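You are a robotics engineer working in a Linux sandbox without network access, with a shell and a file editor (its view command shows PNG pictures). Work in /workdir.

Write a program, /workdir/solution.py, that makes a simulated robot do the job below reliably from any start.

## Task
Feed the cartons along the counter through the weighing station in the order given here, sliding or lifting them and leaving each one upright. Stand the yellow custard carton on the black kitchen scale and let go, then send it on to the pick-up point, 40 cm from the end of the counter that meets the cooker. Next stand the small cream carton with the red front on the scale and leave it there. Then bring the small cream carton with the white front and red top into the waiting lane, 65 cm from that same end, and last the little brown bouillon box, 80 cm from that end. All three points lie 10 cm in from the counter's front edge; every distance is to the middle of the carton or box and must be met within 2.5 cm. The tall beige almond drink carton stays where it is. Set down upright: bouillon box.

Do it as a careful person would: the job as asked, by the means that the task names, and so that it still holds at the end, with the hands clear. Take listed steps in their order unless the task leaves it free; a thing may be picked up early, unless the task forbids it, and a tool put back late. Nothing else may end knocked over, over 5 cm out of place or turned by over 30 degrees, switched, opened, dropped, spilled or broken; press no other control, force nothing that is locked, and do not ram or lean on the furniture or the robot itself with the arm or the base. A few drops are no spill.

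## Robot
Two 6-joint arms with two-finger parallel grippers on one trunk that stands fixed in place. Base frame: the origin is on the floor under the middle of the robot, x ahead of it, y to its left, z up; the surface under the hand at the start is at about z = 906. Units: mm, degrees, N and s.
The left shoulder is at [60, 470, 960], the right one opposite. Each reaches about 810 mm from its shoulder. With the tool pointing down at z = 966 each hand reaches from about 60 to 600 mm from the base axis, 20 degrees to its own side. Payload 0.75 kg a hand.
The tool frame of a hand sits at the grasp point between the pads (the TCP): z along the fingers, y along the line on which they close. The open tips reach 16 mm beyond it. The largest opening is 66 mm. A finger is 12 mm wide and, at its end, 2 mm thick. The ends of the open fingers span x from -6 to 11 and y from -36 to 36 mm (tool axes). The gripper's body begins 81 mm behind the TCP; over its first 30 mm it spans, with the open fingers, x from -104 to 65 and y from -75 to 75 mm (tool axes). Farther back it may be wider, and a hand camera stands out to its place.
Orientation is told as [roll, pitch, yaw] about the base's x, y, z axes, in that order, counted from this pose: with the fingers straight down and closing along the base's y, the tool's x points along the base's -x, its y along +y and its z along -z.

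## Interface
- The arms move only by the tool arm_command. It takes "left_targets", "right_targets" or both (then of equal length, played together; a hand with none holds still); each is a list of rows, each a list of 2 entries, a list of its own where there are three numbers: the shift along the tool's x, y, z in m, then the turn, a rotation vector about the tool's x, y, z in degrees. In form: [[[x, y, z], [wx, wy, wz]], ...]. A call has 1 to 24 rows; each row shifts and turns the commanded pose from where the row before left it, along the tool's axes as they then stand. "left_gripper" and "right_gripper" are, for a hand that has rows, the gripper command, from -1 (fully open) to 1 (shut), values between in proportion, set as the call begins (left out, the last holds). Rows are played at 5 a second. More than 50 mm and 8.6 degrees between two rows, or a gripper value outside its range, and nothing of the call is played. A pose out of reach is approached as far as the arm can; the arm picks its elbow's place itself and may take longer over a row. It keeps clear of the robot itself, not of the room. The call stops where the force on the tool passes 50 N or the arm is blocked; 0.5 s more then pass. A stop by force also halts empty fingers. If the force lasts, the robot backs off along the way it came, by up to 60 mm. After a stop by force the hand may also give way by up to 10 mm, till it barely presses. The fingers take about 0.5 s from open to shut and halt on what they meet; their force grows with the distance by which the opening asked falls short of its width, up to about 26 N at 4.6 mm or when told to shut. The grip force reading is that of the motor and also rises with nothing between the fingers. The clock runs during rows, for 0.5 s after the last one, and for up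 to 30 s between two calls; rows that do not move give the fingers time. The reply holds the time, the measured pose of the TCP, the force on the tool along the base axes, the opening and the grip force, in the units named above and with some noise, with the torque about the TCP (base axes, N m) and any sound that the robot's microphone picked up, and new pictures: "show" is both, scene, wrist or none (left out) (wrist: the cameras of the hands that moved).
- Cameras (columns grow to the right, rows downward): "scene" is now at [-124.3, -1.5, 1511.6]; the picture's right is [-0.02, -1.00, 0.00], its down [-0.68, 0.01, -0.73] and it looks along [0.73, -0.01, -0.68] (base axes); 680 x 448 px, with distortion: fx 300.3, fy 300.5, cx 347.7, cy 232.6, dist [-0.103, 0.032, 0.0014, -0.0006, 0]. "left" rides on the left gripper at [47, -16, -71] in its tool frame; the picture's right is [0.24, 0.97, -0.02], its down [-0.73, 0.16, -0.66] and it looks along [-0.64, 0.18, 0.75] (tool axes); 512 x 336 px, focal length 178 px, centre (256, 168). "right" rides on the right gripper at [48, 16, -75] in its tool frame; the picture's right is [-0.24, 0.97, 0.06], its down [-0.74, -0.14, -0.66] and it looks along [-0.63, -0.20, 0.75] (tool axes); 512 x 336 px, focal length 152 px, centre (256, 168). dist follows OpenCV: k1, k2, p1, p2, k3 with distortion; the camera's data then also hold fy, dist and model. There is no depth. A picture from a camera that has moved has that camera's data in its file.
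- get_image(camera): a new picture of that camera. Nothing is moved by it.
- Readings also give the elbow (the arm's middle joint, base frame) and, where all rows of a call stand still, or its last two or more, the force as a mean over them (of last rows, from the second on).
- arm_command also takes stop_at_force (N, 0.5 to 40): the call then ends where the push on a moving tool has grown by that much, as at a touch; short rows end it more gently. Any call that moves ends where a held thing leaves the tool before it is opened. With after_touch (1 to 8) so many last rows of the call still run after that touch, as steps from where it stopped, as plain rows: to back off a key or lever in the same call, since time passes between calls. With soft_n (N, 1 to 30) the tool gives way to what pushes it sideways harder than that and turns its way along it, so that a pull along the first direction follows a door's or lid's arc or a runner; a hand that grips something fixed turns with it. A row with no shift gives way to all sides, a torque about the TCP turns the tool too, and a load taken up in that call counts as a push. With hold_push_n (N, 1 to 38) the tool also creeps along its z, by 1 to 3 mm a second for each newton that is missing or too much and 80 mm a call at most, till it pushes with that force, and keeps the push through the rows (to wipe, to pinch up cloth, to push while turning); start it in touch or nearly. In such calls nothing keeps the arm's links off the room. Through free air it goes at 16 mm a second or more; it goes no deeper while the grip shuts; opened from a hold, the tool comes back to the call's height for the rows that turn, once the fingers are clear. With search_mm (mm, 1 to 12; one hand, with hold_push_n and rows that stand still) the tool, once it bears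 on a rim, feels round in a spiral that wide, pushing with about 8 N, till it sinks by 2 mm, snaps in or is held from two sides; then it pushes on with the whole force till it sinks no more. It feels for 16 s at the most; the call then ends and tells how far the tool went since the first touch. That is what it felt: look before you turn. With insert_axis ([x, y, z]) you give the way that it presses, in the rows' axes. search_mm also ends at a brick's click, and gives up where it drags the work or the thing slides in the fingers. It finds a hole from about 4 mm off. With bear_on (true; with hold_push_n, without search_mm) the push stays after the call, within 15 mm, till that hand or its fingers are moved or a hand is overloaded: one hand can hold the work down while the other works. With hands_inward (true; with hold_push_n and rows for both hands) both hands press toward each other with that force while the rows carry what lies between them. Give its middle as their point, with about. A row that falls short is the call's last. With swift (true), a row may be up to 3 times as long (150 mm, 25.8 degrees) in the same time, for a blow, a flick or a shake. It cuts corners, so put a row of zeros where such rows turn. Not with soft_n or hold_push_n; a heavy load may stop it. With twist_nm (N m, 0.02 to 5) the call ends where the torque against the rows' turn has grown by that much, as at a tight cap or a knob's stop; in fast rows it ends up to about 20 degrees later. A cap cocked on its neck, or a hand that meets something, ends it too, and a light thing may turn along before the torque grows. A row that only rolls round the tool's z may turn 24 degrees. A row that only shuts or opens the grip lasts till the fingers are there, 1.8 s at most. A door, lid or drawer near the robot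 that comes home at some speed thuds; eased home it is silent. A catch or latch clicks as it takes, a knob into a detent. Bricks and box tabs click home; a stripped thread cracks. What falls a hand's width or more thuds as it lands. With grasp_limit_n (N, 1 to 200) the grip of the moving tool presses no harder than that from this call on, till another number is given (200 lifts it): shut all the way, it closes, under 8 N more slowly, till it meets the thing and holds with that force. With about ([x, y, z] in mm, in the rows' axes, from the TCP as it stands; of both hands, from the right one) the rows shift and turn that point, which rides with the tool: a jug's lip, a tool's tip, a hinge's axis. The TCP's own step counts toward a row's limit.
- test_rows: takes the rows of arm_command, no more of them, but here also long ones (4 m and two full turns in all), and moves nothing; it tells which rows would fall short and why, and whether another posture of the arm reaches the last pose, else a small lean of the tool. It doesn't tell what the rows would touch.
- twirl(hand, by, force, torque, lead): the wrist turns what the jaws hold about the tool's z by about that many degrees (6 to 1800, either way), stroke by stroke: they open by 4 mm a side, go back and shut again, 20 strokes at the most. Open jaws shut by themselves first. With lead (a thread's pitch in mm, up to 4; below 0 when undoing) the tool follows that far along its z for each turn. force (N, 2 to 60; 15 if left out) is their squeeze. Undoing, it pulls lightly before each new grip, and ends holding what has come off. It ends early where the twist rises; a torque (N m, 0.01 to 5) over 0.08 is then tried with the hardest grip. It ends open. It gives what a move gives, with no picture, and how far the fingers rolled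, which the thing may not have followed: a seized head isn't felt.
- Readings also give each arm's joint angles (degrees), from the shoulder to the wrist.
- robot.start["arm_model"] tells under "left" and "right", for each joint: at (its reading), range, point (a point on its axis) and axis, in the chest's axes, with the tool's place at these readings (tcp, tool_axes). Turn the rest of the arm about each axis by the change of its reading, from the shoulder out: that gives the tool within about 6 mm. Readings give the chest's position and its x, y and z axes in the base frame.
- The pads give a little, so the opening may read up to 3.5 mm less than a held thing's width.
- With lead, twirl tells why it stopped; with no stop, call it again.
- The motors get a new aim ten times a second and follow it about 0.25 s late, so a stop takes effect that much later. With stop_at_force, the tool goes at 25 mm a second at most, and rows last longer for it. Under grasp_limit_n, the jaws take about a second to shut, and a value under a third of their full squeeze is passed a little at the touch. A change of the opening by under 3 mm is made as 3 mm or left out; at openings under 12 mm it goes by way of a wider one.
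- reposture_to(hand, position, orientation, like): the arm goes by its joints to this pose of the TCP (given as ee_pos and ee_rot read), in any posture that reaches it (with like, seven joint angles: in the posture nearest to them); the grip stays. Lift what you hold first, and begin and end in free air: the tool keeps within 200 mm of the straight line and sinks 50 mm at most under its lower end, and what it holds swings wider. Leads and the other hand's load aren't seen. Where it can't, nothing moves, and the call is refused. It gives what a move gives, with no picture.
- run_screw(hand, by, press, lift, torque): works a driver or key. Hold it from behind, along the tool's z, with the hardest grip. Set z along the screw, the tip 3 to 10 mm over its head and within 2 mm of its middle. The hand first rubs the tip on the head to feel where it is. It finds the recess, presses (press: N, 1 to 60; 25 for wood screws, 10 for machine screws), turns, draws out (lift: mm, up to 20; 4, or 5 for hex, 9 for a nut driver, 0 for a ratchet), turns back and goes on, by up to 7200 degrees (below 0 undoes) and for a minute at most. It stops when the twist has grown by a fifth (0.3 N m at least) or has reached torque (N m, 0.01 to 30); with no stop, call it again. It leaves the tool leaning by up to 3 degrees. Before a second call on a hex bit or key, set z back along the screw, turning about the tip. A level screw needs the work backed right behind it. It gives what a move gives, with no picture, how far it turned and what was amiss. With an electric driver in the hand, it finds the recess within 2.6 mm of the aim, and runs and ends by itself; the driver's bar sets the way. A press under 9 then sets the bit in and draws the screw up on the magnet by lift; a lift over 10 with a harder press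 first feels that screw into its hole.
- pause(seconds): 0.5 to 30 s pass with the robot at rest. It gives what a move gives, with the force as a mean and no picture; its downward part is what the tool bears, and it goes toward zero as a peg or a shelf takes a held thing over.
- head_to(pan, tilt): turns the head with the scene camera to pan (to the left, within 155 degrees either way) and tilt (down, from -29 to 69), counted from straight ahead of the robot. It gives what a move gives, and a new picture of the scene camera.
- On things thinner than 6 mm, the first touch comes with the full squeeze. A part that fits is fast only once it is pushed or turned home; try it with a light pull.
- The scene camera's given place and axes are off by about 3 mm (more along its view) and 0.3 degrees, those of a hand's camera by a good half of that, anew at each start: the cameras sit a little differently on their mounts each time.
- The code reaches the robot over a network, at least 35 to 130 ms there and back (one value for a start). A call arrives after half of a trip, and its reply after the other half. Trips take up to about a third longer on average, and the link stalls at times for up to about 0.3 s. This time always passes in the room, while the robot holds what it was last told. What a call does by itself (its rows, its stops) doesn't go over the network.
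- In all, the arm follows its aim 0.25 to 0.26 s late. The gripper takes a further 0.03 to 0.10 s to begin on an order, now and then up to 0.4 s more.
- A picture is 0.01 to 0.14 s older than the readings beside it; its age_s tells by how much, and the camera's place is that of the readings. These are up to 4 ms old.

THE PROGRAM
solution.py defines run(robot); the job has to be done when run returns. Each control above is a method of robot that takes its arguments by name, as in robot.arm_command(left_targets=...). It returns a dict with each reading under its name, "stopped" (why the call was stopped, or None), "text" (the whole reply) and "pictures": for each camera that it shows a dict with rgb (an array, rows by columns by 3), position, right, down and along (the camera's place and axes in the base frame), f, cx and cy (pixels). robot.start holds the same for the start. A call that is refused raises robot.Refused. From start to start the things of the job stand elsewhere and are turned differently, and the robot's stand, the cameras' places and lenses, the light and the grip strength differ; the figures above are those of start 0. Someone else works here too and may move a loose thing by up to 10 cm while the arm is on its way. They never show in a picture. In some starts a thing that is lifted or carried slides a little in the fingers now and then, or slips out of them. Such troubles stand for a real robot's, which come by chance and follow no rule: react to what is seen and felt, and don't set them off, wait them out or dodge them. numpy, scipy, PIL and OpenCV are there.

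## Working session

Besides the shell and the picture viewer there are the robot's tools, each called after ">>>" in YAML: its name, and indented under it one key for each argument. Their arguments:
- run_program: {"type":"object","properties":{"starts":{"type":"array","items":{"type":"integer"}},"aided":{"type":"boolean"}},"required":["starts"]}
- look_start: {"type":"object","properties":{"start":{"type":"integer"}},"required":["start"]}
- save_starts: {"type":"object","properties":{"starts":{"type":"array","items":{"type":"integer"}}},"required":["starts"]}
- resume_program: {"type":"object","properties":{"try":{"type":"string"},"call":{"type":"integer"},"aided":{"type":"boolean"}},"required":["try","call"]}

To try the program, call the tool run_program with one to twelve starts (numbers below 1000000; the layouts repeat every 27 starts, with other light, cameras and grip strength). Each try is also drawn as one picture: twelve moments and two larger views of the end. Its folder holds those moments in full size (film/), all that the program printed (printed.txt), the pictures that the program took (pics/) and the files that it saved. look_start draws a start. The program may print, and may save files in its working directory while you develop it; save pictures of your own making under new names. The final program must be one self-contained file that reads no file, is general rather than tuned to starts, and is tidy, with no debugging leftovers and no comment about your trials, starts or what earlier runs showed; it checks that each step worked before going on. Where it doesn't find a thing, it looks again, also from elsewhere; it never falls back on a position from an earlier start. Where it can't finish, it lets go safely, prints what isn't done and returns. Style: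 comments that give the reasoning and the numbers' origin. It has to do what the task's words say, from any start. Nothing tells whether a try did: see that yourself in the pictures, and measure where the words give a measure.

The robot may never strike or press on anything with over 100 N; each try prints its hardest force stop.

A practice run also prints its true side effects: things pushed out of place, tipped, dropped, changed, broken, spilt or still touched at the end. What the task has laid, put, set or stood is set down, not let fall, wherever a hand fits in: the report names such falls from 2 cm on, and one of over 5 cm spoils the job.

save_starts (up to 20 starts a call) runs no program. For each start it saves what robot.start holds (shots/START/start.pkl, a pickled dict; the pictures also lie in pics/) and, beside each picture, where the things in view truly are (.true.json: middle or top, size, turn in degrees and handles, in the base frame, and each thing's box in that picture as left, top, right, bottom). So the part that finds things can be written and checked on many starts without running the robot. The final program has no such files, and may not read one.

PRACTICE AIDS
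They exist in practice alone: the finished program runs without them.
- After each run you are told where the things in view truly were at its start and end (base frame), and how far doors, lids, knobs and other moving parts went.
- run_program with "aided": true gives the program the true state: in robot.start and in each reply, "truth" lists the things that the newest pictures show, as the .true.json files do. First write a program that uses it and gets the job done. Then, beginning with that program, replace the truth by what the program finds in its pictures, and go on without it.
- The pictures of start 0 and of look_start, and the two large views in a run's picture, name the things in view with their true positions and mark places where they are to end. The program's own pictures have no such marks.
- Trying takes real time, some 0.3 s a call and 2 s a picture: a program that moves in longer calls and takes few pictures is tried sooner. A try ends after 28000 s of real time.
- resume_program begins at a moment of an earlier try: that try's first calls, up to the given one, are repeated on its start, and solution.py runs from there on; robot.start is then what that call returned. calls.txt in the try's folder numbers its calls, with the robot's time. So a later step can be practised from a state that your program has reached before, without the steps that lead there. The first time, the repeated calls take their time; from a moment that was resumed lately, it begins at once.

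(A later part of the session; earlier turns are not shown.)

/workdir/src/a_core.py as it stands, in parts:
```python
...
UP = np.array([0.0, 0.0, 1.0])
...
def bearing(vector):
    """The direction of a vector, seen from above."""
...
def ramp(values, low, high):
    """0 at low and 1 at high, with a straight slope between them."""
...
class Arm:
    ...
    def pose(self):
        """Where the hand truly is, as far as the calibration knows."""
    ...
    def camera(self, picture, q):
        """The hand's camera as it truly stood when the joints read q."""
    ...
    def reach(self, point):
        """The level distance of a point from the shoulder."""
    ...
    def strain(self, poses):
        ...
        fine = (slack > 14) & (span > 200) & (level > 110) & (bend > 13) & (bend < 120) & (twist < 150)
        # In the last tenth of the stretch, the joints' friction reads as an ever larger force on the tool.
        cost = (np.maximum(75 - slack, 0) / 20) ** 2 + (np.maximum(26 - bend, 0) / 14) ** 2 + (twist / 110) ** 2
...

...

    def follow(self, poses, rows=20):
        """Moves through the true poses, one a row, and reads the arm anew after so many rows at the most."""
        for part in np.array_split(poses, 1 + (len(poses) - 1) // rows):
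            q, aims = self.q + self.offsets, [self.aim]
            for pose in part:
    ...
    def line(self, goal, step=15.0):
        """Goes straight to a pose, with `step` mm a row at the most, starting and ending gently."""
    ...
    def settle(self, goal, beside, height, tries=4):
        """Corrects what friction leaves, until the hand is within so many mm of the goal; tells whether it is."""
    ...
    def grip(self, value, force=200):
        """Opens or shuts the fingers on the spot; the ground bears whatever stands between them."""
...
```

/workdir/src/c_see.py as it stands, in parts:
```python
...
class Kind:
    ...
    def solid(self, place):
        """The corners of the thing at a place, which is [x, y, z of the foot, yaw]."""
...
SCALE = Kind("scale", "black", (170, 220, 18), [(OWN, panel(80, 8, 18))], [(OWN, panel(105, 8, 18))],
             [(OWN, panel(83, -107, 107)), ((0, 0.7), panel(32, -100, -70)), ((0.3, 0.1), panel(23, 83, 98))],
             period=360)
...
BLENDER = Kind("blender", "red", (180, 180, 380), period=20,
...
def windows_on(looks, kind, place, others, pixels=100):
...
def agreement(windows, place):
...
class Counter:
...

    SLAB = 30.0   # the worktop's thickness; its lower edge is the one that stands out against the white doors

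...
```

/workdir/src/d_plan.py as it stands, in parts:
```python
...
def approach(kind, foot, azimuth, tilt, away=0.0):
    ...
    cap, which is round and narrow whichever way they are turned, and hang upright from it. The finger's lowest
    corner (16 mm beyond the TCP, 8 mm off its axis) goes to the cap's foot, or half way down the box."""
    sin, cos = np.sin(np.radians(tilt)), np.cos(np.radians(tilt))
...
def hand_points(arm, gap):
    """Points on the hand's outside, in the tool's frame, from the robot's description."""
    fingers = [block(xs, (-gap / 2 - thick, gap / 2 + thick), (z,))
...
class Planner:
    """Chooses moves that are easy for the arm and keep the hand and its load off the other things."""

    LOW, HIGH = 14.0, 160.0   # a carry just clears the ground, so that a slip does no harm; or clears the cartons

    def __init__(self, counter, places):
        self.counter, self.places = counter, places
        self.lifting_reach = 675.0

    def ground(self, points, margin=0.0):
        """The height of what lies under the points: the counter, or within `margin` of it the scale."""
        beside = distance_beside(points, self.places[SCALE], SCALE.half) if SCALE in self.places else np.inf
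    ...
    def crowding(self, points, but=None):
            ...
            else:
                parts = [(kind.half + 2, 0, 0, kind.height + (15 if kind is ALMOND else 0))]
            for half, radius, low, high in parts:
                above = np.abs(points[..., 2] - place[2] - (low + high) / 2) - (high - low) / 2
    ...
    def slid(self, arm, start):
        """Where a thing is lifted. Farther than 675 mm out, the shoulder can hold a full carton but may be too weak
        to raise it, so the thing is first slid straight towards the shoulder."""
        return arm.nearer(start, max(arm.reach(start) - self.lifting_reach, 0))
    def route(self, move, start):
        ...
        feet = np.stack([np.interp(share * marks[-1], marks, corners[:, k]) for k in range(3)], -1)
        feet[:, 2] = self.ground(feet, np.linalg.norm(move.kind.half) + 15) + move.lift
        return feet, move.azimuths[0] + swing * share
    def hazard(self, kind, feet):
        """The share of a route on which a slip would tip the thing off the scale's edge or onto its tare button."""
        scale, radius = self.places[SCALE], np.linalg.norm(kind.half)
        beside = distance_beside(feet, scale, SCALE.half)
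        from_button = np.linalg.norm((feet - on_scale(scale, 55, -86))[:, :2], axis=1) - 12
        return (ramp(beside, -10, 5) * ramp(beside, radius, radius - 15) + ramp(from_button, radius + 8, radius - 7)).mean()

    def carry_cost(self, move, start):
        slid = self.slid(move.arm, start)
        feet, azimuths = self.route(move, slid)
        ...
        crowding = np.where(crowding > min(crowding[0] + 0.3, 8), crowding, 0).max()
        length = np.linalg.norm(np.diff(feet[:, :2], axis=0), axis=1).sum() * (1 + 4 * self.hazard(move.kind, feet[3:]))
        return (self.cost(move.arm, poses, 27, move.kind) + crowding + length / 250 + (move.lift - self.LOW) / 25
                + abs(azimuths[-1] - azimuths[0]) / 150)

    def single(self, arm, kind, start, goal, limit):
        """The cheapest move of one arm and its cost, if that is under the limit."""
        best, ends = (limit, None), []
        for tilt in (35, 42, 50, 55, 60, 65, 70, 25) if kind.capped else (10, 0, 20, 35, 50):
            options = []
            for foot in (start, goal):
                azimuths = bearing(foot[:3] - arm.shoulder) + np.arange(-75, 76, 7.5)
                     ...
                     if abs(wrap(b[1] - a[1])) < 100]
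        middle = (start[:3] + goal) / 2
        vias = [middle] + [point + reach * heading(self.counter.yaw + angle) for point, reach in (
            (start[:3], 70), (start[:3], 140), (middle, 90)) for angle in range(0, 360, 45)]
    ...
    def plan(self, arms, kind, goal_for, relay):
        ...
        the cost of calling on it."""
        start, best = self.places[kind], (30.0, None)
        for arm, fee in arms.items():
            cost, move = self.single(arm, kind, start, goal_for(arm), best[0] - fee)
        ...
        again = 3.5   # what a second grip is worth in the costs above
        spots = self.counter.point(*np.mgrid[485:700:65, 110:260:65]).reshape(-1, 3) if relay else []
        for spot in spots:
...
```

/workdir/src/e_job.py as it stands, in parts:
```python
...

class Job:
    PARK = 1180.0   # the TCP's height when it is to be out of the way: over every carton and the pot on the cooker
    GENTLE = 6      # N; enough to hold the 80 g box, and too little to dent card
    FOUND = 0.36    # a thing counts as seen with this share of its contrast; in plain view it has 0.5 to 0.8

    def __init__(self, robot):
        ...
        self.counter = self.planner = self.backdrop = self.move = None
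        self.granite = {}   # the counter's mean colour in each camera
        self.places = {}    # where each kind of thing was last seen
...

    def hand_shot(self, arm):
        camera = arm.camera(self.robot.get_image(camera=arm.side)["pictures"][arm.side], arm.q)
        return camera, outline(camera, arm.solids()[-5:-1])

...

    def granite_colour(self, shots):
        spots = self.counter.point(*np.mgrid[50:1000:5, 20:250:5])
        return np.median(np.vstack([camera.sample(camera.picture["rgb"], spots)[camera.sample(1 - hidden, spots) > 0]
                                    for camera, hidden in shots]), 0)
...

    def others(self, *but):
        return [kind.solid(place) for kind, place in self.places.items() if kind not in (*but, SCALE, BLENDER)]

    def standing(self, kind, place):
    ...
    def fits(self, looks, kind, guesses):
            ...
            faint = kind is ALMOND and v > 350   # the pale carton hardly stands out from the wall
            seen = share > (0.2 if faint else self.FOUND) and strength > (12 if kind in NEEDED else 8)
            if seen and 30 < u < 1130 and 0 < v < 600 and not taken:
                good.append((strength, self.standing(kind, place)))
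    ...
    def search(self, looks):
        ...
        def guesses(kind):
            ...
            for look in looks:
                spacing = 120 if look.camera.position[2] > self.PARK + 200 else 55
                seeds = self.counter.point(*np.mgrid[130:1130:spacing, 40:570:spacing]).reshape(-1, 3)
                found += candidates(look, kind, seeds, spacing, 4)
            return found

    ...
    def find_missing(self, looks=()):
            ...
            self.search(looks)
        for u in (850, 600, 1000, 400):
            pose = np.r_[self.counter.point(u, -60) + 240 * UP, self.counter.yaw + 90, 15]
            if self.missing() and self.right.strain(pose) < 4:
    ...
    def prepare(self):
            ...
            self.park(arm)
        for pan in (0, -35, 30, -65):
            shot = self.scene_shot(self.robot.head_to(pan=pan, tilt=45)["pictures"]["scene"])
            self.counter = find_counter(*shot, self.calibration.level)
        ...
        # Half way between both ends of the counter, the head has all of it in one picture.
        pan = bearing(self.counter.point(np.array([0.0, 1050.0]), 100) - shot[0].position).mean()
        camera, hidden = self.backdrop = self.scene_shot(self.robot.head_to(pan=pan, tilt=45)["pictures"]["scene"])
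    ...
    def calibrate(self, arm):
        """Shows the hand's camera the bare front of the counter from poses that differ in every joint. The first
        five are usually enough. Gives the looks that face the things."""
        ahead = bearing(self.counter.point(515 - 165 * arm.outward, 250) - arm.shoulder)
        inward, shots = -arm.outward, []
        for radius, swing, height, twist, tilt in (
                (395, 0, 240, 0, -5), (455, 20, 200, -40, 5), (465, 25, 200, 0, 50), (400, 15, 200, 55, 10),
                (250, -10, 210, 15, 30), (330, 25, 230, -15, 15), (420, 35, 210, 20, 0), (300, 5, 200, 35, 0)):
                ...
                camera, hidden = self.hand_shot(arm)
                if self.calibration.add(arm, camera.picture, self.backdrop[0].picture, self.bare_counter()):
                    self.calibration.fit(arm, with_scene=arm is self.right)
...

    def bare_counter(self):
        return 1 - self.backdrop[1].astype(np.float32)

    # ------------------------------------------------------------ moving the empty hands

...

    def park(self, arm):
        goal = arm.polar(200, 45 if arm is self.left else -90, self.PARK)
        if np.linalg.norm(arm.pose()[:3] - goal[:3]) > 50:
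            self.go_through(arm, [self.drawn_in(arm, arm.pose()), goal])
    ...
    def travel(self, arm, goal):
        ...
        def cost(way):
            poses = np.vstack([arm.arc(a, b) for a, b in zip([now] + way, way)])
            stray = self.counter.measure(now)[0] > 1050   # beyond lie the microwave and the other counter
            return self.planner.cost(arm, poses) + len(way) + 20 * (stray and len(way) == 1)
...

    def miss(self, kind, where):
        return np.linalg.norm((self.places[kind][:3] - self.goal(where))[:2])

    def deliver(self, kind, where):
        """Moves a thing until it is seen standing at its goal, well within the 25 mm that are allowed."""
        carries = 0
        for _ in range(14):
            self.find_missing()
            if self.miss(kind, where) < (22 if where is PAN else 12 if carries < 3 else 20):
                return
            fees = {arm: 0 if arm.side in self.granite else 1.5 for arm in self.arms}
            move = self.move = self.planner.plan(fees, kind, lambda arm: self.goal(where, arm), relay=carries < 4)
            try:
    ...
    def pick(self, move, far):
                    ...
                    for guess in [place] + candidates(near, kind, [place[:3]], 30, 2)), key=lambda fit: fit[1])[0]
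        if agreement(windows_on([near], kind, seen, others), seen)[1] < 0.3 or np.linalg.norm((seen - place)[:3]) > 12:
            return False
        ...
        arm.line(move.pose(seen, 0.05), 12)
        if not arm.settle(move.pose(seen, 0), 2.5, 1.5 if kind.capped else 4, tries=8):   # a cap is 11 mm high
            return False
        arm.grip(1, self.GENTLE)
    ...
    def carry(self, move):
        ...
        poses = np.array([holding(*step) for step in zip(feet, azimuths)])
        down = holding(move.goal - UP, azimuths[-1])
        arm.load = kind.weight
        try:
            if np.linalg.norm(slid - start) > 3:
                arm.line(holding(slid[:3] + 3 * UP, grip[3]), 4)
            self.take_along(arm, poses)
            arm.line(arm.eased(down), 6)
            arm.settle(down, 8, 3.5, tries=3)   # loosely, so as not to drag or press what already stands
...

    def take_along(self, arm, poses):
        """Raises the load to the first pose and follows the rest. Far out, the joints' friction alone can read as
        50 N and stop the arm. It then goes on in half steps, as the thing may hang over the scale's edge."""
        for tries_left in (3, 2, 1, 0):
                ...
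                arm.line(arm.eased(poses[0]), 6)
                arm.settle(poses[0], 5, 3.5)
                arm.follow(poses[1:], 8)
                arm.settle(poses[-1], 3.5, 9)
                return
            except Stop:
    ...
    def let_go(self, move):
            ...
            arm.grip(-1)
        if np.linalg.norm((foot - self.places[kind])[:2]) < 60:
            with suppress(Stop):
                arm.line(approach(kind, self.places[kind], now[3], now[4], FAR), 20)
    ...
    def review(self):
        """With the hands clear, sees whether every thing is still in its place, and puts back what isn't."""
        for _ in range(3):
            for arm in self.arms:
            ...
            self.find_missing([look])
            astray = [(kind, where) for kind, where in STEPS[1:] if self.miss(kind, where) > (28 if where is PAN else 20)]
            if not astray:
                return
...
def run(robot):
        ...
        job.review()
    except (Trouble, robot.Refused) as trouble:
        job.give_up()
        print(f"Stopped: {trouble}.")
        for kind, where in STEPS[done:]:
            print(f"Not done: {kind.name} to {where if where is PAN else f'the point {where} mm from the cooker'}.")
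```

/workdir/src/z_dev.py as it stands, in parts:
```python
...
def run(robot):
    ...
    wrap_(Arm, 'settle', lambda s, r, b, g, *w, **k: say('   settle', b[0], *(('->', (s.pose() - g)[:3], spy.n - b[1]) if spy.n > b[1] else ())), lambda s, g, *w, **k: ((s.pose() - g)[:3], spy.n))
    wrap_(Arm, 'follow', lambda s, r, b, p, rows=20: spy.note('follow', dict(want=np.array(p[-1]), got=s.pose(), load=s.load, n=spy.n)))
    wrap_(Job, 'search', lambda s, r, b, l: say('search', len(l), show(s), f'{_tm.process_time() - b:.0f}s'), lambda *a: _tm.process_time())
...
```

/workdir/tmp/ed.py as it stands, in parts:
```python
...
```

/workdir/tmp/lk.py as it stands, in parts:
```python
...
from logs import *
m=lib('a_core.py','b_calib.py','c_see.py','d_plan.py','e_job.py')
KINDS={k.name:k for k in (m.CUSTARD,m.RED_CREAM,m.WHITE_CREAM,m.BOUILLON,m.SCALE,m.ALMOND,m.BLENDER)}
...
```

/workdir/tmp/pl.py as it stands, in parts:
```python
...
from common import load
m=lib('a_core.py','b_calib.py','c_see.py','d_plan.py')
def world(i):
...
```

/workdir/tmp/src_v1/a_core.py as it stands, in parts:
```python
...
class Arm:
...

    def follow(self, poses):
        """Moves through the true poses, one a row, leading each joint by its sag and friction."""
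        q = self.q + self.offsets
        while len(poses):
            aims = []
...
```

```bash
cd /workdir/tmp && cat > e2.py <<'EOF'
from ed import sub
F='a_core.py'
sub(F,'''    def follow(self, poses, rows=20):
        """Moves through the true poses, one a row, and reads the arm anew after so many rows at the most."""
        for part in np.array_split(poses, 1 + (len(poses) - 1) // rows):
''','''    def follow(self, poses):
        """Moves through the true poses, one a row; 20 go into a call, which leaves room for rows that are split."""
        for part in np.array_split(poses, 1 + (len(poses) - 1) // 20):
''')
F='d_plan.py'
sub(F,'''    corner (16 mm beyond the TCP, 8 mm off its axis) goes to the cap's foot, or half way down the box."""''',
'''    corner (16 mm beyond the TCP, 8 mm off its axis) goes to the cap's foot, or half way down the box. The way in
    starts 12 cm off, from where the hand's camera has the thing in view and the fingers are clear of its top."""''')
sub(F,'''    """Points on the hand's outside, in the tool's frame, from the robot's description."""''',
'''    """Points on fingers, rail, body, wrist and camera, in the tool's frame, from the robot's description."""''')
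sub(F,'''    """Chooses moves that are easy for the arm and keep the hand and its load off the other things."""

    LOW, HIGH = 14.0, 160.0   # a carry just clears the ground, so that a slip does no harm; or clears the cartons
''','''    """Chooses moves that are easy for the arm and keep the hand and its load off the other things.
    All costs are weighed against the length of the carry: 250 mm of it cost 1."""

    LOW = 14.0     # a load is carried low, clearing the ground by little more than the centimetre that the arm may sag
    HIGH = 160.0   # only where there is no way round does it go over the caps of the other cartons
''')
sub(F,'''        self.lifting_reach = 675.0
''','''        self.lifting_reach = 675.0   # five sixths of the arm's reach, see `slid`
''')
sub(F,'''        """The height of what lies under the points: the counter, or within `margin` of it the scale."""''',
'''        """The height of what lies under the points: the counter or the scale, widened by a margin and a slope."""''')
sub(F,'''            else:
                parts = [(kind.half + 2, 0, 0, kind.height + (15''','''            else:   # the almond drink has a spout that its painting leaves out
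                parts = [(kind.half + 2, 0, 0, kind.height + (15''')
sub(F,'''        """Where a thing is lifted. Farther than 675 mm out, the shoulder can hold a full carton but may be too weak
        to raise it, so the thing is first slid straight towards the shoulder."""''',
'''        """Where a thing is lifted. A full carton is close to the payload, and far out the shoulder may be too weak
        to raise it, so the thing is first slid straight towards the shoulder."""''')
sub(F,'''        feet[:, 2] = self.ground(feet, np''','''        # The thing is up at the scale's height one step before any of its corners gets there.
        feet[:, 2] = self.ground(feet, np''')
sub(F,'''        """The share of a route on which a slip would tip the thing off the scale's edge or onto its tare button."""
''','''        """1 where the thing hangs half over the scale's edge or over its tare button, 0 over flat ground.
        The button is 24 mm wide and lies right of the display."""
''')
sub(F,'''        return (ramp(beside, -10, 5) * ramp(beside, radius, radius - 15) + ramp(from_button, radius + 8, radius - 7)).mean()

    def carry_cost(self, move, start):
''','''        return ramp(beside, -10, 5) * ramp(beside, radius, radius - 15) + ramp(from_button, radius + 8, radius - 7)

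    def legs(self, kind, poses):
        """Cuts a carry into calls of about 8 rows, so that the sag is measured every 12 cm. The arm halts after
        each call, so a cut over the scale's edge is put before it; the edge is then crossed at a fresh height."""
        flat = np.flatnonzero(self.hazard(kind, poses[:, :3]) < 0.1) + 1
        even = np.linspace(0, len(poses), 2 + (len(poses) - 1) // 8)[1:-1]
        return np.split(poses, sorted({flat[flat <= cut].max(initial=0) for cut in even} - {0}))

    def carry_cost(self, move, start):
        """What the carry costs the hand and the load. Hazardous stretches count five times."""
''')
sub(F,'''        length = np.linalg.norm(np.diff(feet[:, :2], axis=0), axis=1).sum() * (1 + 4 * self.hazard(move.kind, feet[3:]))
''','''        length = np.linalg.norm(np.diff(feet[:, :2], axis=0), axis=1).sum()
        length *= 1 + 4 * self.hazard(move.kind, feet[3:]).mean()
''')
sub(F,'''        best, ends = (limit, None), []
''','''        best, ends = (limit, None), []
        # First the ways to hold the hand at both ends. Tilted by about 40 degrees, the pads lie along the cap and
        # the camera sees the carton's face; more tilt gives more reach. The low box is best taken from above.
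''')
sub(F,'''        middle = (start[:3] + goal) / 2
''','''        # Then, for the best of them, the straight route and detours of one or two cartons' widths over the counter.
        middle = (start[:3] + goal) / 2
''')
sub(F,'''        start, best = self.places[kind], (30.0, None)
''','''        start, best = self.places[kind], (30.0, None)   # a move that costs more would run into something
''')
sub(F,'''        spots = self.counter.point(*np.mgrid[485''','''        # The spots lie in front of the scale, where both arms reach, and leave the pick-up point free.
        spots = self.counter.point(*np.mgrid[485''')

F='e_job.py'
sub(F,'''class Job:
''','''class Job:
    """The steps of the task, with what has been seen of the room so far."""

''')
sub(F,'''    FOUND = 0.36    # a thing counts as seen with this share of its contrast; in plain view it has 0.5 to 0.8
''','''    FOUND = 0.36    # a thing counts as seen with this share of its contrast; blur and shade take up to half of it
''')
sub(F,'''    def hand_shot(self, arm):
''','''    def hand_shot(self, arm):
        """The hand's camera with a new picture, and what the gripper hides of it."""
''')
sub(F,'''    def granite_colour(self, shots):
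''','''    def granite_colour(self, shots):
        """The median colour of the counter's front strip, which is mostly bare."""
''')
sub(F,'''        self.granite = {}   # the counter's mean colour in each camera''','''        self.granite = {}   # the counter's colour in the scene camera and in those of the calibrated arms''')
sub(F,'''    def others(self, *but):
        return [kind.solid(place) for kind, place in self.places.items() if kind not in (*but, SCALE, BLENDER)]
''','''    def others(self, but):
        """The packs that may hide a part of this thing."""
        return [kind.solid(place) for kind, place in self.places.items() if kind not in (but, SCALE, BLENDER)]
''')
sub(F,'''            seen = share > (0.2''','''            # A strength of 12 is a third of a whole thing's; a mere obstacle is better assumed than missed.
            seen = share > (0.2''')
sub(F,'''            if seen and 30 < u < 1130 and 0 < v < 600 and not taken:''','''            if seen and 30 < u < Counter.LENGTH + 60 and 0 < v < Counter.DEPTH and not taken:''')
sub(F,'''                spacing = 120 if look.camera.position[2] > self.PARK + 200 else 55
                seeds = self.counter.point(*np.mgrid[130:1130:spacing, 40:570:spacing]).reshape(-1, 3)
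                found += candidates(look, kind, seeds, spacing, 4)
''','''                # Neighbouring seeds are about 8 degrees apart, as seen from the head or from a hand.
                spacing = 120 if look.camera.position[2] > self.PARK + 200 else 55
                grid = np.mgrid[130:Counter.LENGTH + 60:spacing, 40:Counter.DEPTH - 30:spacing]
                found += candidates(look, kind, self.counter.point(*grid).reshape(-1, 3), spacing, 4)
''')
sub(F,'''        for u in (850, 600, 1000, 400):
''','''        for u in (850, 600, 1000, 400):   # along the front edge, 10 cm higher than the caps, looking in
''')
sub(F,'''        for pan in (0, -35, 30, -65):
''','''        for pan in (0, -35, 30, -65):   # the robot may stand askew to the counter
''')
sub(F,'''np.array([0.0, 1050.0]), 100)''','''np.array([0, Counter.LENGTH - 20]), 100)''')
sub(F,'''        """Shows the hand's camera the bare front of the counter from poses that differ in every joint. The first
        five are usually enough. Gives the looks that face the things."""
        ahead = bearing(self.counter.point(515 - 165 * arm.outward, 250) - arm.shoulder)
''','''        """Shows the hand's camera the bare front of the counter, and gives the looks that face the things.
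        The poses are well above the caps and differ in every joint, so that five of them tell the joints' offsets
        apart. The last three stand in for any that are blocked or show too little granite."""
        ahead = bearing(self.counter.point(515 - 165 * arm.outward, 250) - arm.shoulder)   # a third along, own side
''')
sub(F,'''        inward, shots = -arm.outward, []
''','''        inward, shots = -arm.outward, []
        scene, scene_clear = self.backdrop[0].picture, 1 - self.backdrop[1].astype(np.float32)
''')
sub(F,'''camera.picture, self.backdrop[0].picture, self.bare_counter()):''','''camera.picture, scene, scene_clear):''')
sub(F,'''    def bare_counter(self):
        return 1 - self.backdrop[1].astype(np.float32)

''','')
sub(F,'''    def park(self, arm):
''','''    def park(self, arm):
        """Folds the arm out to its own side, where it hides nothing of the counter."""
''')
sub(F,'''self.counter.measure(now)[0] > 1050   #''','''self.counter.measure(now)[0] > Counter.LENGTH - 20   #''')
sub(F,'''    def miss(self, kind, where):
''','''    def miss(self, kind, where):
        """How far from its goal the thing was last seen."""
''')
sub(F,'''        """Moves a thing until it is seen standing at its goal, well within the 25 mm that are allowed."""
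        carries = 0
        for _ in range(14):
''','''        """Moves a thing until it is seen standing at its goal. Half of the 25 mm that are allowed is kept for the
        cameras' error, less after three carries. Within 22 mm of the pan's middle a carton is wholly on it."""
        carries = 0
        for _ in range(14):   # room for a hand-over and several mishaps
''')
sub(F,'''            fees = {arm: 0 if arm.side in self.granite else 1.5 for arm in self.arms}
''','''            fees = {arm: 0 if arm.side in self.granite else 1.5 for arm in self.arms}   # calibrating takes time
''')
sub(F,'''        if agreement(windows_on([near], kind, seen''','''        # If the thing is gone, or farther off than the way in allows for, the move is planned anew.
        if agreement(windows_on([near], kind, seen''')
sub(F,'''        if not arm.settle(move.pose(seen, 0), 2.5, 1.5 if kind.capped else 4, tries=8):   # a cap is 11 mm high
''','''        # The pads are 12 mm wide and a cap is 11 mm high, so little may be missed.
        if not arm.settle(move.pose(seen, 0), 2.5, 1.5 if kind.capped else 4, tries=8):
''')
sub(F,'''        down = holding(move.goal - UP, azimuths[-1])
''','''        down = holding(move.goal - UP, azimuths[-1])   # 1 mm lower than the ground, so that the thing stands
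''')
sub(F,'''                arm.line(holding(slid[:3] + 3 * UP, grip[3]), 4)
            self.take_along(arm, poses)
''','''                arm.line(holding(slid[:3] + 3 * UP, grip[3]), 4)   # slowly and pulling up, so that it doesn't tip
            self.take_along(arm, kind, poses)
''')
sub(F,'''    def take_along(self, arm, poses):
        """Raises the load to the first pose and follows the rest. Far out, the joints' friction alone can read as
        50 N and stop the arm. It then goes on in half steps, as the thing may hang over the scale's edge."""''',
'''    def take_along(self, arm, kind, poses):
        """Raises the load to the first pose and follows the rest. Far out, the joints' friction alone can read as
        50 N and stop the arm. It then goes on in half steps, as the thing may hang over the scale's edge, and
        later lifts are made nearer to the shoulder."""''')
sub(F,'''                arm.settle(poses[0], 5, 3.5)
                arm.follow(poses[1:], 8)
                arm.settle(poses[-1], 3.5, 9)
''','''                arm.settle(poses[0], 5, 3.5)    # before the carry the height matters most
                for leg in self.planner.legs(kind, poses[1:]):
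                    arm.follow(leg)
                arm.settle(poses[-1], 3.5, 9)   # and before setting down, the place
''')
sub(F,'''        if np.linalg.norm((foot - self.places[kind])[:2]) < 60:
''','''        if np.linalg.norm((foot - self.places[kind])[:2]) < 60:   # the thing may be between the fingers
''')
sub(F,'''        """With the hands clear, sees whether every thing is still in its place, and puts back what isn't."""''',
'''        """With the hands clear, sees whether every thing is still in its place, and puts back what isn't.
        The head's view is coarser than the hand's, so it is allowed some mm more than `deliver` allows."""''')
sub(F,'''            astray = [(kind, where) for kind, where in STEPS[1:] if self.miss(kind, where) > (28 if where is PAN else 20)]
''','''            astray = [step for step in STEPS[1:] if self.miss(*step) > (28 if step[1] is PAN else 20)]
''')
sub(F,'''    except (Trouble, robot.Refused) as trouble:
        job.give_up()
        print(f"Stopped: {trouble}.")
        for kind, where in STEPS[done:]:
            print(f"Not done: {kind.name} to {where if where is PAN else f'the point {where} mm from the cooker'}.")
''','''    except Exception as trouble:   # whatever went wrong, the hand must not be left holding something
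        print(f"Stopped: {trouble}.")
        for kind, where in STEPS[done:]:
            print(f"Not done: {kind.name} to {where if where is PAN else f'the point {where} mm from the cooker'}.")
        job.give_up()
''')
sub('c_see.py','''    SLAB = 30.0   # the worktop's''','''    LENGTH, DEPTH = 1070, 600   # the worktop's size; it only bounds the search, which runs 6 cm past the far end
    SLAB = 30.0   # the worktop's''')
sub('z_dev.py','lambda s, r, b, p, rows=20:','lambda s, r, b, p:')
EOF
python3 e2.py && cd .. && awk 'length>120{print FILENAME": "FNR": "length}' src/[a-e]_*.py; ./build.sh a_core.py b_calib.py c_see.py d_plan.py e_job.py && python3 -m pyflakes solution.py 2>&1 | head; wc -l solution.py; cd tmp && cat pl.py | head -30; time python3 pl2.py v
```

```text
src/e_job.py: 219: 121
python3.13: No module named pyflakes
1360 solution.py
import sys,time;sys.path.insert(0,'/workdir/tmp')
from logs import *
from common import load
m=lib('a_core.py','b_calib.py','c_see.py','d_plan.py')
def world(i):
    s,T=load(i);g=lambda n:[t for t in T if t['name']==n];w=g('counter worktop')
    class Rb: start=s
    A=[m.Arm(Rb,x) for x in('left','right')];c=m.Camera(s['pictures']['scene']);hid=m.outline(c,A[0].solids()+A[1].solids())
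    Z=g('kitchen scale pan')[0]['top'][2]-17.7
    F=m.Counter(np.array(w[0]['top'])-543*m.heading(w[0]['yaw'])-308*m.heading(w[0]['yaw']+90),w[0]['yaw']) if w else m.find_counter(c,hid,Z)
    F.corner[2]=Z
    cr=sorted(g('light cream carton'),key=lambda t:F.measure(np.array(t['centre']))[0]);pl=lambda t:np.r_[t['centre'][:2],Z,t['yaw']];t=g('kitchen scale pan')[0]
    P={m.CUSTARD:pl(g('custard carton')[0]),m.RED_CREAM:pl(cr[0]),m.WHITE_CREAM:pl(cr[1]),m.BOUILLON:pl(g('bouillon box')[0]),m.SCALE:np.r_[np.array(t['top'])-18*m.heading(t['yaw']+90)-17.7*m.UP,t['yaw']]}
    if g('blender lid'): P[m.BLENDER]=pl(g('blender lid')[0])
    return A,F,P,np.array(t['top'])
if __name__=='__main__':
  for i in map(int,sys.argv[1:]) if sys.argv[1:] else range(27):
    A,F,P,pan=world(i);pl=m.Planner(F,P);out=f'{i}:';t0=time.time();fees={A[1]:0,A[0]:1.5}
    onpan=lambda a:pan-np.clip(np.linalg.norm((pan-a.shoulder)[:2])-650,0,12)*m.heading(m.bearing(pan-a.shoulder))
    for k,gf in((m.CUSTARD,onpan),(m.CUSTARD,lambda a:F.point(400,100)),(m.RED_CREAM,onpan),(m.WHITE_CREAM,lambda a:F.point(650,100)),(m.BOUILLON,lambda a:F.point(800,100))):
        for leg in range(3):
            try: mv=pl.plan(fees,k,gf,leg==0)
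            except m.Trouble as e: out+=' FAIL';break
            a=mv.arm;fees[a]=0;ends=np.array([m.approach(k,f,az,mv.tilt,0) for f,az in zip((P[k],mv.goal),mv.azimuths)]);ends[:,2]+=10
            span=np.linalg.norm(ends[:,:3]-a.hand*m.tool_axes(ends)[...,2]-a.shoulder,axis=1).max()
            out+=f" {a.side[0]}{mv.tilt} s{span:.0f} c{pl.carry_cost(mv,P[k]):.1f}"+('' if np.allclose(mv.via,(P[k][:3]+mv.goal)/2) else 'V')+('H' if mv.lift>50 else '')
            P[k]=np.r_[mv.goal,P[k][3]+mv.azimuths[1]-mv.azimuths[0]]
            if np.allclose(mv.goal,gf(a)): break
        out+=' |'
    print(out,f'{time.time()-t0:.1f}s')
 0: r65 c2.3 e37V | r65 c2.5 e41 | r65 c2.9 e31V | r42 c1.4 | r0 c1.5 | 5s
 1: r65 c2.2 e37V | r65 c2.3 e35V | r65 c2.7 e31V | r50 c1.3 | r0 c1.0 | 5s
 2: r70 c3.4V l70 c6.2 e35V | l70 c5.9 e36 | r60 c1.3 l70 c7.4 e37 T67V | r42 c1.3 | r50 c1.7 | 41s
 3: r60 c1.6 e37 | r60 c1.8 e37V | r60 c1.9 e32 | r42 c1.1 | r20 c1.0 | 3s
 4: l70 c3.3 e35V | l50 c1.5 e37 | r42 c0.6 l60 c1.6 e43V | r42 c1.2 | r0 c1.2 | 14s
 5: r65 c1.7 e36 | r65 c1.9 e37V | r65 c2.3 e31V | r42 c1.5 | r0 c1.7 | 3s
 6: r60 c2.1 e42V | r60 c1.8 e38 | r60 c2.6 e36 | r42 c1.3 | r0 c1.2 | 4s
 7: r42 c1.5 e37V | r42 c1.7 e39V | r35 c2.0 e34V | r35 c1.4 | r0 c0.9 | 3s
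 8: r42 c1.2 e36 | r42 c1.7 e37V | r42 c1.8 e31 | r35 c1.0 | r0 c0.8 | 2s
 9: r50 c1.4 e37 | r50 c1.8 e39 | r50 c1.7 e31 | r42 c1.7 | r0 c1.4 | 3s
10: r70 c3.3 e35 | r70 c3.9 e38V | r70 c3.9 e31V | r42 c1.6 | r0 c1.5 | 4s
11: r65 c1.6 e35 | r60 c1.8 e36 | r65 c2.1 e31V | r42 c1.2 | r0 c1.3 | 4s
12: r55 c1.6 e36 | r60 c1.6 e36V | r55 c2.1 e32 | r42 c1.5 | r10 c1.6 | 3s
13: r50 c0.9V l65 c1.7 e36V | l65 c1.6 e35 | r42 c0.9 l65 c3.1 e31 T87V | r42 c1.1 | r0 c0.8 | 23s
14: r50 c1.5 e36 | r50 c1.6 e37V | r50 c1.9 e32V | r35 c1.0 | r0 c0.8 | 3s
15: r65 c2.2 e37 | r70 c1.8 e37 | r65 c2.6 e32 | r42 c1.1 | r0 c1.0 | 5s
16: r60 c1.5 e36 | r60 c1.6 e38 | r60 c2.3 e31V | r42 c1.1 | r10 c0.9 | 3s
17: r50 c1.0 l70 c1.7 e36V | l65 c1.8 e35V | r42 c1.0 l65 c3.9 e36 T77V | r42 c1.1 | r0 c1.1 | 11s
18: r70 c4.0 e36 | l60 c2.0 e36V | r70 c4.4 e31V | r50 c1.2 | r0 c0.9 | 12s
19: r42 c1.7 e40V | r42 c1.7 e37V | r42 c1.9 e36V | r42 c1.3 | r0 c1.1 | 3s
20: r70 c4.6 e36 | r70 c5.6 e36V | r70 c5.2 e31 | r42 c1.6 | r0 c1.6 | 12s
21: r42 c1.3 e36 | r42 c1.4 e35 | r42 c1.8 e32 | r42 c1.1 | r0 c0.9 | 2s
22: r70 c4.0 e36 | r70 c4.2 e35V | r70 c4.5 e31 | r42 c1.2 | r20 c1.3 | 5s
23: r60 c1.8 e37V | r60 c1.8 e36V | r60 c2.2 e33V | r42 c1.5 | r10 c1.5 | 3s
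24: r65 c1.9 e37 | r65 c2.1 e37V | r70 c2.1 e31V | r42 c1.6 | r0 c1.5 | 3s
25: r42 c1.5 e37 | r42 c1.7 e35 | r42 c2.0 e31 | r42 c1.5 | r0 c1.0 | 2s
26: r70 c3.3 e36 | r70 c3.9 e35V | r70 c4.2 e31 | r42 c1.5 | r10 c1.2 | 4s
[105.7    8.53] 3 0 142
real	1m36.246s
user	3m6.957s
sys	0m0.614s
```

```bash
cd /workdir/tmp && cat > e3.py <<'EOF'
from ed import sub
sub('a_core.py',"# In the last tenth of the stretch, the","# Over the last 75 mm of the stretch, the")
sub('e_job.py','''            stray = self.counter.measure(now)[0] > Counter.LENGTH - 20   # beyond lie the microwave and the other counter
''','''            stray = self.counter.measure(now)[0] > Counter.LENGTH - 20   # past the far end stands the microwave
''')
EOF
python3 e3.py && cd .. && awk 'length>120{print FILENAME": "FNR": "length}' src/[a-e]_*.py; ./build.sh a_core.py b_calib.py c_see.py d_plan.py e_job.py z_dev.py
```

```text
(no output)
```

>>> run_program:
  starts: [56,67,74,64,57,62]

```text
start 56: the program ran to its end; ended at 477 s after 179 calls; force stops 1, the hardest at 50 N; side effects: none; picture: runs/024_start56/film.png
truly, at the start (base frame, mm): custard carton middle [675.0, -92.0, 980.0], turned -92.0 degrees; kitchen scale pan top [693.0, 78.0, 932.0], turned -82.0 degrees; counter worktop top [632.0, -15.0, 914.0], turned -84.0 degrees; light cream carton middle [675.0, -216.0, 980.0], turned -69.0 degrees; light cream carton middle [646.0, -339.0, 980.0], turned -125.0 degrees; bouillon box middle [547.0, -410.0, 950.0], turned -84.0 degrees; lid middle [646.0, -339.0, 1045.0], turned -125.0 degrees; lid middle [675.0, -216.0, 1045.0], turned -69.0 degrees; lid middle [675.0, -92.0, 1045.0], turned -92.0 degrees; kitchen scale middle [675.0, 76.0, 923.0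], turned -82.0 degrees
truly, at the end (base frame, mm): custard carton middle [411.0, 113.0, 980.0], turned -105.0 degrees; kitchen scale pan top [693.0, 78.0, 932.0], turned -82.0 degrees; counter worktop top [632.0, -15.0, 914.0], turned -84.0 degrees; light cream carton middle [685.0, 84.0, 998.0], turned -59.0 degrees; light cream carton middle [436.0, -141.0, 980.0], turned -97.0 degrees; bouillon box middle [444.0, -294.0, 950.0], turned -110.0 degrees; saucepan lid middle [404.0, 676.0, 1049.0], turned 6.0 degrees; sponge middle [-29.0, -815.0, 930.0]; mug middle [144.0, -875.0, 961.0], turned 41.0 degrees; saucepan middle [487.0, 684.0, 983.0], turned 6.0 degrees; cooker oven dial middle [249.0, 580.0, 837.0], turned to 0.0 degrees (shut 0.0, open 260.0); cooker front right knob middle [238.0, 696.0, 837.0], turned to 0.0 degrees (shut 0.0, open 160.0); kettle switch middle [111.0, -985.0, 952.0], turned to 0.0 degrees (shut 0.0, open 14.0); kettle lid middle [172.0, -1076.0, 1128.0], turned to -0.0 degrees (shut 0.0, open 82.0)
truly, parts that move: cooker oven dial turns from 0 (shut) to 260 (open) degrees: 0 at the start, 0 to 0 on the way, 0 at the end; cooker front right knob turns from 0 (shut) to 160 (open) degrees: 0 at the start, 0 to 0 on the way, 0 at the end; blender speed dial turns from 0 (shut) to 120 (open) degrees: 0 at the start, 0 to 0 on the way, 0 at the end; kitchen scale tare button slides from 0 (shut) to 2 (open) mm: -0 at the start, -0 to -0 on the way, -0 at the end; top counter drawer slides from 0 (shut) to 475 (open) mm: 0 at the start, 0 to 0 on the way, 0 at the end; cooker back right knob turns from 0 (shut) to 160 (open) degrees: 0 at the start, 0 to 0 on the way, 0 at the end; kettle lid turns from 0 (shut) to 82 (open) degrees: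 -0 at the start, -0 to -0 on the way, -0 at the end; microwave door turns from 0 (shut) to 100 (open) degrees: 0 at the start, 0 to 0 on the way, 0 at the end

start 67: the program ran to its end; ended at 437 s after 208 calls; force stops 0; side effects: none; picture: runs/024_start67/film.png
truly, at the start (base frame, mm): custard carton middle [548.0, -96.0, 982.0], turned -100.0 degrees; kitchen scale pan top [614.0, 61.0, 933.0], turned -87.0 degrees; light cream carton middle [541.0, -228.0, 982.0], turned -128.0 degrees; light cream carton middle [490.0, -354.0, 982.0], turned 133.0 degrees; bouillon box middle [366.0, -401.0, 951.0], turned -92.0 degrees; lid middle [490.0, -354.0, 1046.0], turned 133.0 degrees; saucepan lid middle [453.0, 648.0, 1051.0], turned -2.0 degrees; lid middle [541.0, -228.0, 1046.0], turned -128.0 degrees; saucepan middle [536.0, 645.0, 984.0], turned -2.0 degrees; blender speed dial middle [583.0, -436.0, 1000.0], turned to 0.0 degrees (shut 0.0, open 120.0); lid middle [548.0, -96.0, 1046.0], turned -100.0 degrees; cooker oven dial middle [286.0, 574.0, 838.0], turned to 0.0 degrees (shut 0.0, open 260.0); blender jug middle [675.0, -463.0, 1168.0], turned -91.0 degrees; wooden spatula middle [728.0, 352.0, 1073.0], turned 165.0 degrees; blender lid middle [675.0, -438.0, 1278.0], turned -91.0 degrees; blender middle [675.0, -438.0, 990.0], turned -91.0 degrees
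truly, at the end (base frame, mm): custard carton middle [374.0, 92.0, 982.0], turned -59.0 degrees; kitchen scale pan top [614.0, 61.0, 933.0], turned -87.0 degrees; counter worktop top [585.0, -67.0, 916.0], turned -92.0 degrees; light cream carton middle [606.0, 72.0, 1000.0], turned -110.0 degrees; light cream carton middle [370.0, -162.0, 982.0], turned 162.0 degrees; bouillon box middle [365.0, -311.0, 951.0], turned -93.0 degrees; mug middle [16.0, -773.0, 963.0], turned 35.0 degrees; saucepan lid middle [453.0, 648.0, 1051.0], turned -2.0 degrees; saucepan middle [536.0, 645.0, 984.0], turned -2.0 degrees; cooker oven dial middle [286.0, 574.0, 838.0], turned to 0.0 degrees (shut 0.0, open 260.0); sponge middle [-179.0, -770.0, 932.0]; cooker front right knob middle [290.0, 691.0, 838.0], turned to 0.0 degrees (shut 0.0, open 160.0); kettle switch middle [-63.0, -957.0, 953.0], turned to 0.0 degrees (shut 0.0, open 14.0); kettle lid middle [-15.0, -1056.0, 1130.0], turned to -0.0 degrees (shut 0.0, open 82.0); cooker back right knob middle [295.0, 807.0, 838.0], turned to 0.0 degrees (shut 0.0, open 160.0); kettle middle [-43.0, -1055.0, 1029.0], turned 178.0 degrees
truly, parts that move: blender speed dial turns from 0 (shut) to 120 (open) degrees: 0 at the start, 0 to 0 on the way, 0 at the end; cooker oven dial turns from 0 (shut) to 260 (open) degrees: 0 at the start, 0 to 0 on the way, 0 at the end; cooker front right knob turns from 0 (shut) to 160 (open) degrees: 0 at the start, 0 to 0 on the way, 0 at the end; cooker back right knob turns from 0 (shut) to 160 (open) degrees: 0 at the start, 0 to 0 on the way, 0 at the end; microwave door turns from 0 (shut) to 100 (open) degrees: 0 at the start, 0 to 0 on the way, 0 at the end; kitchen scale tare button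 slides from 0 (shut) to 2 (open) mm: -0 at the start, -0 to -0 on the way, -0 at the end; top counter drawer slides from 0 (shut) to 475 (open) mm: 0 at the start, 0 to 0 on the way, 0 at the end; kettle lid turns from 0 (shut) to 82 (open) degrees: -0 at the start, -0 to -0 on the way, -0 at the end

start 74: the program ran to its end; ended at 283 s after 132 calls; force stops 0; side effects: none; picture: runs/024_start74/film.png
truly, at the start (base frame, mm): custard carton middle [579.0, -165.0, 977.0], turned -93.0 degrees; kitchen scale pan top [634.0, -6.0, 928.0], turned -102.0 degrees; counter worktop top [627.0, -8.0, 910.0], turned -83.0 degrees; light cream carton middle [596.0, -314.0, 977.0], turned -172.0 degrees; light cream carton middle [562.0, -452.0, 977.0], turned 172.0 degrees; bouillon box middle [438.0, -503.0, 946.0], turned -83.0 degrees; saucepan lid middle [389.0, 680.0, 1046.0], turned 7.0 degrees; saucepan middle [471.0, 689.0, 979.0], turned 7.0 degrees; lid middle [596.0, -314.0, 1041.0], turned -172.0 degrees; lid middle [579.0, -165.0, 1041.0], turned -93.0 degrees; lid middle [562.0, -452.0, 1041.0], turned 172.0 degrees; cooker oven dial middle [235.0, 581.0, 833.0], turned to 0.0 degrees (shut 0.0, open 260.0); kitchen scale tare button middle [521.0, -37.0, 929.0], slid to -0.0 (shut 0.0, open 2.0); cooker front right knob middle [222.0, 697.0, 833.0], turned to 0.0 degrees (shut 0.0, open 160.0); wooden spatula middle [702.0, 433.0, 1068.0], turned 143.0 degrees; slotted spoon middle [688.0, 381.0, 1081.0], turned -157.0 degrees
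truly, at the end (base frame, mm): custard carton middle [406.0, 107.0, 977.0], turned -49.0 degrees; kitchen scale pan top [634.0, -6.0, 928.0], turned -102.0 degrees; counter worktop top [627.0, -8.0, 910.0], turned -83.0 degrees; light cream carton middle [625.0, -16.0, 995.0], turned -117.0 degrees; light cream carton middle [428.0, -141.0, 977.0], turned -148.0 degrees; bouillon box middle [448.0, -289.0, 946.0], turned -58.0 degrees; saucepan lid middle [389.0, 680.0, 1046.0], turned 7.0 degrees; mug middle [179.0, -752.0, 958.0], turned 57.0 degrees; saucepan middle [471.0, 689.0, 979.0], turned 7.0 degrees; sponge middle [-21.0, -884.0, 927.0]; cooker oven dial middle [235.0, 581.0, 833.0], turned to 0.0 degrees (shut 0.0, open 260.0); cooker front right knob middle [222.0, 697.0, 833.0], turned to 0.0 degrees (shut 0.0, open 160.0); kettle switch middle [120.0, -985.0, 948.0], turned to 0.0 degrees (shut 0.0, open 14.0); cooker back right knob middle [209.0, 812.0, 833.0], turned to 0.0 degrees (shut 0.0, open 160.0); kettle lid middle [183.0, -1076.0, 1125.0], turned to -0.0 degrees (shut 0.0, open 82.0)
truly, parts that move: cooker oven dial turns from 0 (shut) to 260 (open) degrees: 0 at the start, 0 to 0 on the way, 0 at the end; kitchen scale tare button slides from 0 (shut) to 2 (open) mm: -0 at the start, -0 to -0 on the way, -0 at the end; cooker front right knob turns from 0 (shut) to 160 (open) degrees: 0 at the start, 0 to 0 on the way, 0 at the end; cooker back right knob turns from 0 (shut) to 160 (open) degrees: 0 at the start, 0 to 0 on the way, 0 at the end; blender speed dial turns from 0 (shut) to 120 (open) degrees: 0 at the start, 0 to 0 on the way, 0 at the end; top counter drawer slides from 0 (shut) to 475 (open) mm: 0 at the start, 0 to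 0 on the way, 0 at the end; microwave door turns from 0 (shut) to 100 (open) degrees: 0 at the start, 0 to 0 on the way, 0 at the end; kettle switch turns from 0 (shut) to 14 (open) degrees: 0 at the start, 0 to 0 on the way, 0 at the end

start 64: the program ran to its end; ended at 244 s after 107 calls; force stops 0; side effects: none; picture: runs/024_start64/film.png
truly, at the start (base frame, mm): custard carton middle [594.0, -196.0, 976.0], turned -78.0 degrees; kitchen scale pan top [642.0, -34.0, 928.0], turned -101.0 degrees; counter worktop top [627.0, -29.0, 910.0], turned -85.0 degrees; light cream carton middle [599.0, -321.0, 976.0], turned 171.0 degrees; light cream carton middle [598.0, -451.0, 976.0], turned -11.0 degrees; bouillon box middle [443.0, -492.0, 946.0], turned -85.0 degrees; saucepan lid middle [407.0, 665.0, 1045.0], turned 5.0 degrees; lid middle [598.0, -451.0, 1041.0], turned -11.0 degrees; saucepan middle [490.0, 672.0, 978.0], turned 5.0 degrees; lid middle [599.0, -321.0, 1041.0], turned 171.0 degrees; cooker oven dial middle [251.0, 570.0, 833.0], turned to 0.0 degrees (shut 0.0, open 260.0); slotted spoon middle [730.0, 452.0, 1081.0], turned 158.0 degrees; lid middle [594.0, -196.0, 1041.0], turned -78.0 degrees; blender speed dial middle [710.0, -478.0, 994.0], turned to 0.0 degrees (shut 0.0, open 120.0); wooden spoon middle [749.0, 394.0, 1068.0], turned -127.0 degrees; wooden spatula middle [776.0, 480.0, 1067.0], turned 98.0 degrees
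truly, at the end (base frame, mm): custard carton middle [404.0, 89.0, 976.0], turned -34.0 degrees; counter worktop top [627.0, -29.0, 910.0], turned -85.0 degrees; light cream carton middle [631.0, -48.0, 994.0], turned -152.0 degrees; light cream carton middle [427.0, -161.0, 976.0], turned 28.0 degrees; bouillon box middle [441.0, -303.0, 946.0], turned -59.0 degrees; saucepan lid middle [407.0, 665.0, 1045.0], turned 5.0 degrees; mug middle [137.0, -851.0, 957.0], turned 42.0 degrees; sponge middle [-44.0, -821.0, 926.0]; saucepan middle [490.0, 672.0, 978.0], turned 5.0 degrees; cooker oven dial middle [251.0, 570.0, 833.0], turned to 0.0 degrees (shut 0.0, open 260.0); cooker front right knob middle [240.0, 686.0, 833.0], turned to 0.0 degrees (shut 0.0, open 160.0); cooker back right knob middle [230.0, 802.0, 833.0], turned to 0.0 degrees (shut 0.0, open 160.0); kettle switch middle [95.0, -993.0, 948.0], turned to 0.0 degrees (shut 0.0, open 14.0); kettle lid middle [155.0, -1085.0, 1124.0], turned to -0.0 degrees (shut 0.0, open 82.0)
truly, parts that move: cooker oven dial turns from 0 (shut) to 260 (open) degrees: 0 at the start, 0 to 0 on the way, 0 at the end; blender speed dial turns from 0 (shut) to 120 (open) degrees: 0 at the start, 0 to 0 on the way, 0 at the end; cooker front right knob turns from 0 (shut) to 160 (open) degrees: 0 at the start, 0 to 0 on the way, 0 at the end; cooker back right knob turns from 0 (shut) to 160 (open) degrees: 0 at the start, 0 to 0 on the way, 0 at the end; kitchen scale tare button slides from 0 (shut) to 2 (open) mm: -0 at the start, -0 to -0 on the way, -0 at the end; top counter drawer slides from 0 (shut) to 475 (open) mm: 0 at the start, 0 to 0 on the way, 0 at the end; microwave door turns from 0 (shut) to 100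 (open) degrees: 0 at the start, 0 to 0 on the way, 0 at the end; kettle switch turns from 0 (shut) to 14 (open) degrees: 0 at the start, 0 to 0 on the way, 0 at the end

start 57: the program ran to its end; ended at 228 s after 111 calls; force stops 0; side effects: none; picture: runs/024_start57/film.png
truly, at the start (base frame, mm): custard carton middle [639.0, -471.0, 976.0], turned -103.0 degrees; kitchen scale pan top [692.0, -292.0, 928.0], turned -88.0 degrees; counter worktop top [669.0, -320.0, 910.0], turned -84.0 degrees; light cream carton middle [645.0, -566.0, 976.0], turned 136.0 degrees; light cream carton middle [609.0, -654.0, 976.0], turned -101.0 degrees; bouillon box middle [508.0, -729.0, 946.0], turned -84.0 degrees; saucepan lid middle [439.0, 371.0, 1045.0], turned 6.0 degrees; saucepan middle [522.0, 379.0, 979.0], turned 6.0 degrees; cooker back right knob middle [261.0, 506.0, 833.0], turned to 0.0 degrees (shut 0.0, open 160.0); cooker front right knob middle [273.0, 390.0, 833.0], turned to 0.0 degrees (shut 0.0, open 160.0); cooker back left knob middle [249.0, 621.0, 833.0], turned to 0.0 degrees (shut 0.0, open 160.0); cooker oven dial middle [285.0, 274.0, 833.0], turned to 0.0 degrees (shut 0.0, open 260.0); cooker hood low fan button middle [449.0, 336.0, 1513.0], slid to -0.0 (shut 0.0, open 2.0); cooker hood high fan button middle [452.0, 302.0, 1513.0], slid to -0.0 (shut 0.0, open 2.0); lid middle [639.0, -471.0, 1041.0], turned -103.0 degrees; cooker front left knob middle [237.0, 737.0, 833.0], turned to 0.0 degrees (shut 0.0, open 160.0)
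truly, at the end (base frame, mm): custard carton middle [441.0, -197.0, 976.0], turned -77.0 degrees; kitchen scale pan top [692.0, -292.0, 928.0], turned -88.0 degrees; counter worktop top [669.0, -320.0, 910.0], turned -84.0 degrees; light cream carton middle [689.0, -293.0, 994.0], turned 178.0 degrees; light cream carton middle [469.0, -445.0, 976.0], turned -79.0 degrees; bouillon box middle [483.0, -590.0, 946.0], turned -59.0 degrees; cooker back left knob middle [249.0, 621.0, 833.0], turned to 0.0 degrees (shut 0.0, open 160.0); cooker back right knob middle [261.0, 506.0, 833.0], turned to 0.0 degrees (shut 0.0, open 160.0); cooker front left knob middle [237.0, 737.0, 833.0], turned to 0.0 degrees (shut 0.0, open 160.0); saucepan lid middle [439.0, 371.0, 1045.0], turned 6.0 degrees; saucepan middle [522.0, 379.0, 979.0], turned 6.0 degrees; cooker front right knob middle [273.0, 390.0, 833.0], turned to 0.0 degrees (shut 0.0, open 160.0)
truly, parts that move: cooker back right knob turns from 0 (shut) to 160 (open) degrees: 0 at the start, 0 to 0 on the way, 0 at the end; cooker front right knob turns from 0 (shut) to 160 (open) degrees: 0 at the start, 0 to 0 on the way, 0 at the end; cooker back left knob turns from 0 (shut) to 160 (open) degrees: 0 at the start, 0 to 0 on the way, 0 at the end; cooker oven dial turns from 0 (shut) to 260 (open) degrees: 0 at the start, 0 to 0 on the way, 0 at the end; cooker hood low fan button slides from 0 (shut) to 2 (open) mm: -0 at the start, -0 to -0 on the way, -0 at the end; cooker hood high fan button slides from 0 (shut) to 2 (open) mm: -0 at the start, -0 to -0 on the way, -0 at the end; cooker front left knob turns from 0 (shut) to 160 (open) degrees: 0 at the start, 0 to 0 on the way, 0 at the end; top counter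 drawer slides from 0 (shut) to 475 (open) mm: 0 at the start, 0 to 0 on the way, 0 at the end

start 62: the program ran to its end; ended at 232 s after 107 calls; force stops 0; side effects: none; picture: runs/024_start62/film.png
truly, at the start (base frame, mm): custard carton middle [478.0, -672.0, 979.0], turned -112.0 degrees; kitchen scale pan top [613.0, -613.0, 930.0], turned -142.0 degrees; light cream carton middle [365.0, -766.0, 979.0], turned 111.0 degrees; light cream carton middle [281.0, -856.0, 979.0], turned -45.0 degrees; bouillon box middle [150.0, -820.0, 948.0], turned -131.0 degrees; lid middle [478.0, -672.0, 1043.0], turned -112.0 degrees; lid middle [365.0, -766.0, 1043.0], turned 111.0 degrees; kitchen scale middle [602.0, -599.0, 921.0], turned -142.0 degrees
truly, at the end (base frame, mm): custard carton middle [440.0, -447.0, 979.0], turned -99.0 degrees; kitchen scale pan top [613.0, -613.0, 930.0], turned -142.0 degrees; counter worktop top [509.0, -688.0, 912.0], turned -131.0 degrees; light cream carton middle [614.0, -615.0, 997.0], turned 141.0 degrees; light cream carton middle [276.0, -630.0, 979.0], turned -14.0 degrees; bouillon box middle [181.0, -740.0, 948.0], turned -106.0 degrees; lid middle [276.0, -630.0, 1043.0], turned -14.0 degrees
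truly, parts that move: blender speed dial turns from 0 (shut) to 120 (open) degrees: 0 at the start, 0 to 0 on the way, 0 at the end; kitchen scale tare button slides from 0 (shut) to 2 (open) mm: -0 at the start, -0 to -0 on the way, -0 at the end; top counter drawer slides from 0 (shut) to 475 (open) mm: 0 at the start, 0 to 0 on the way, 0 at the end
```

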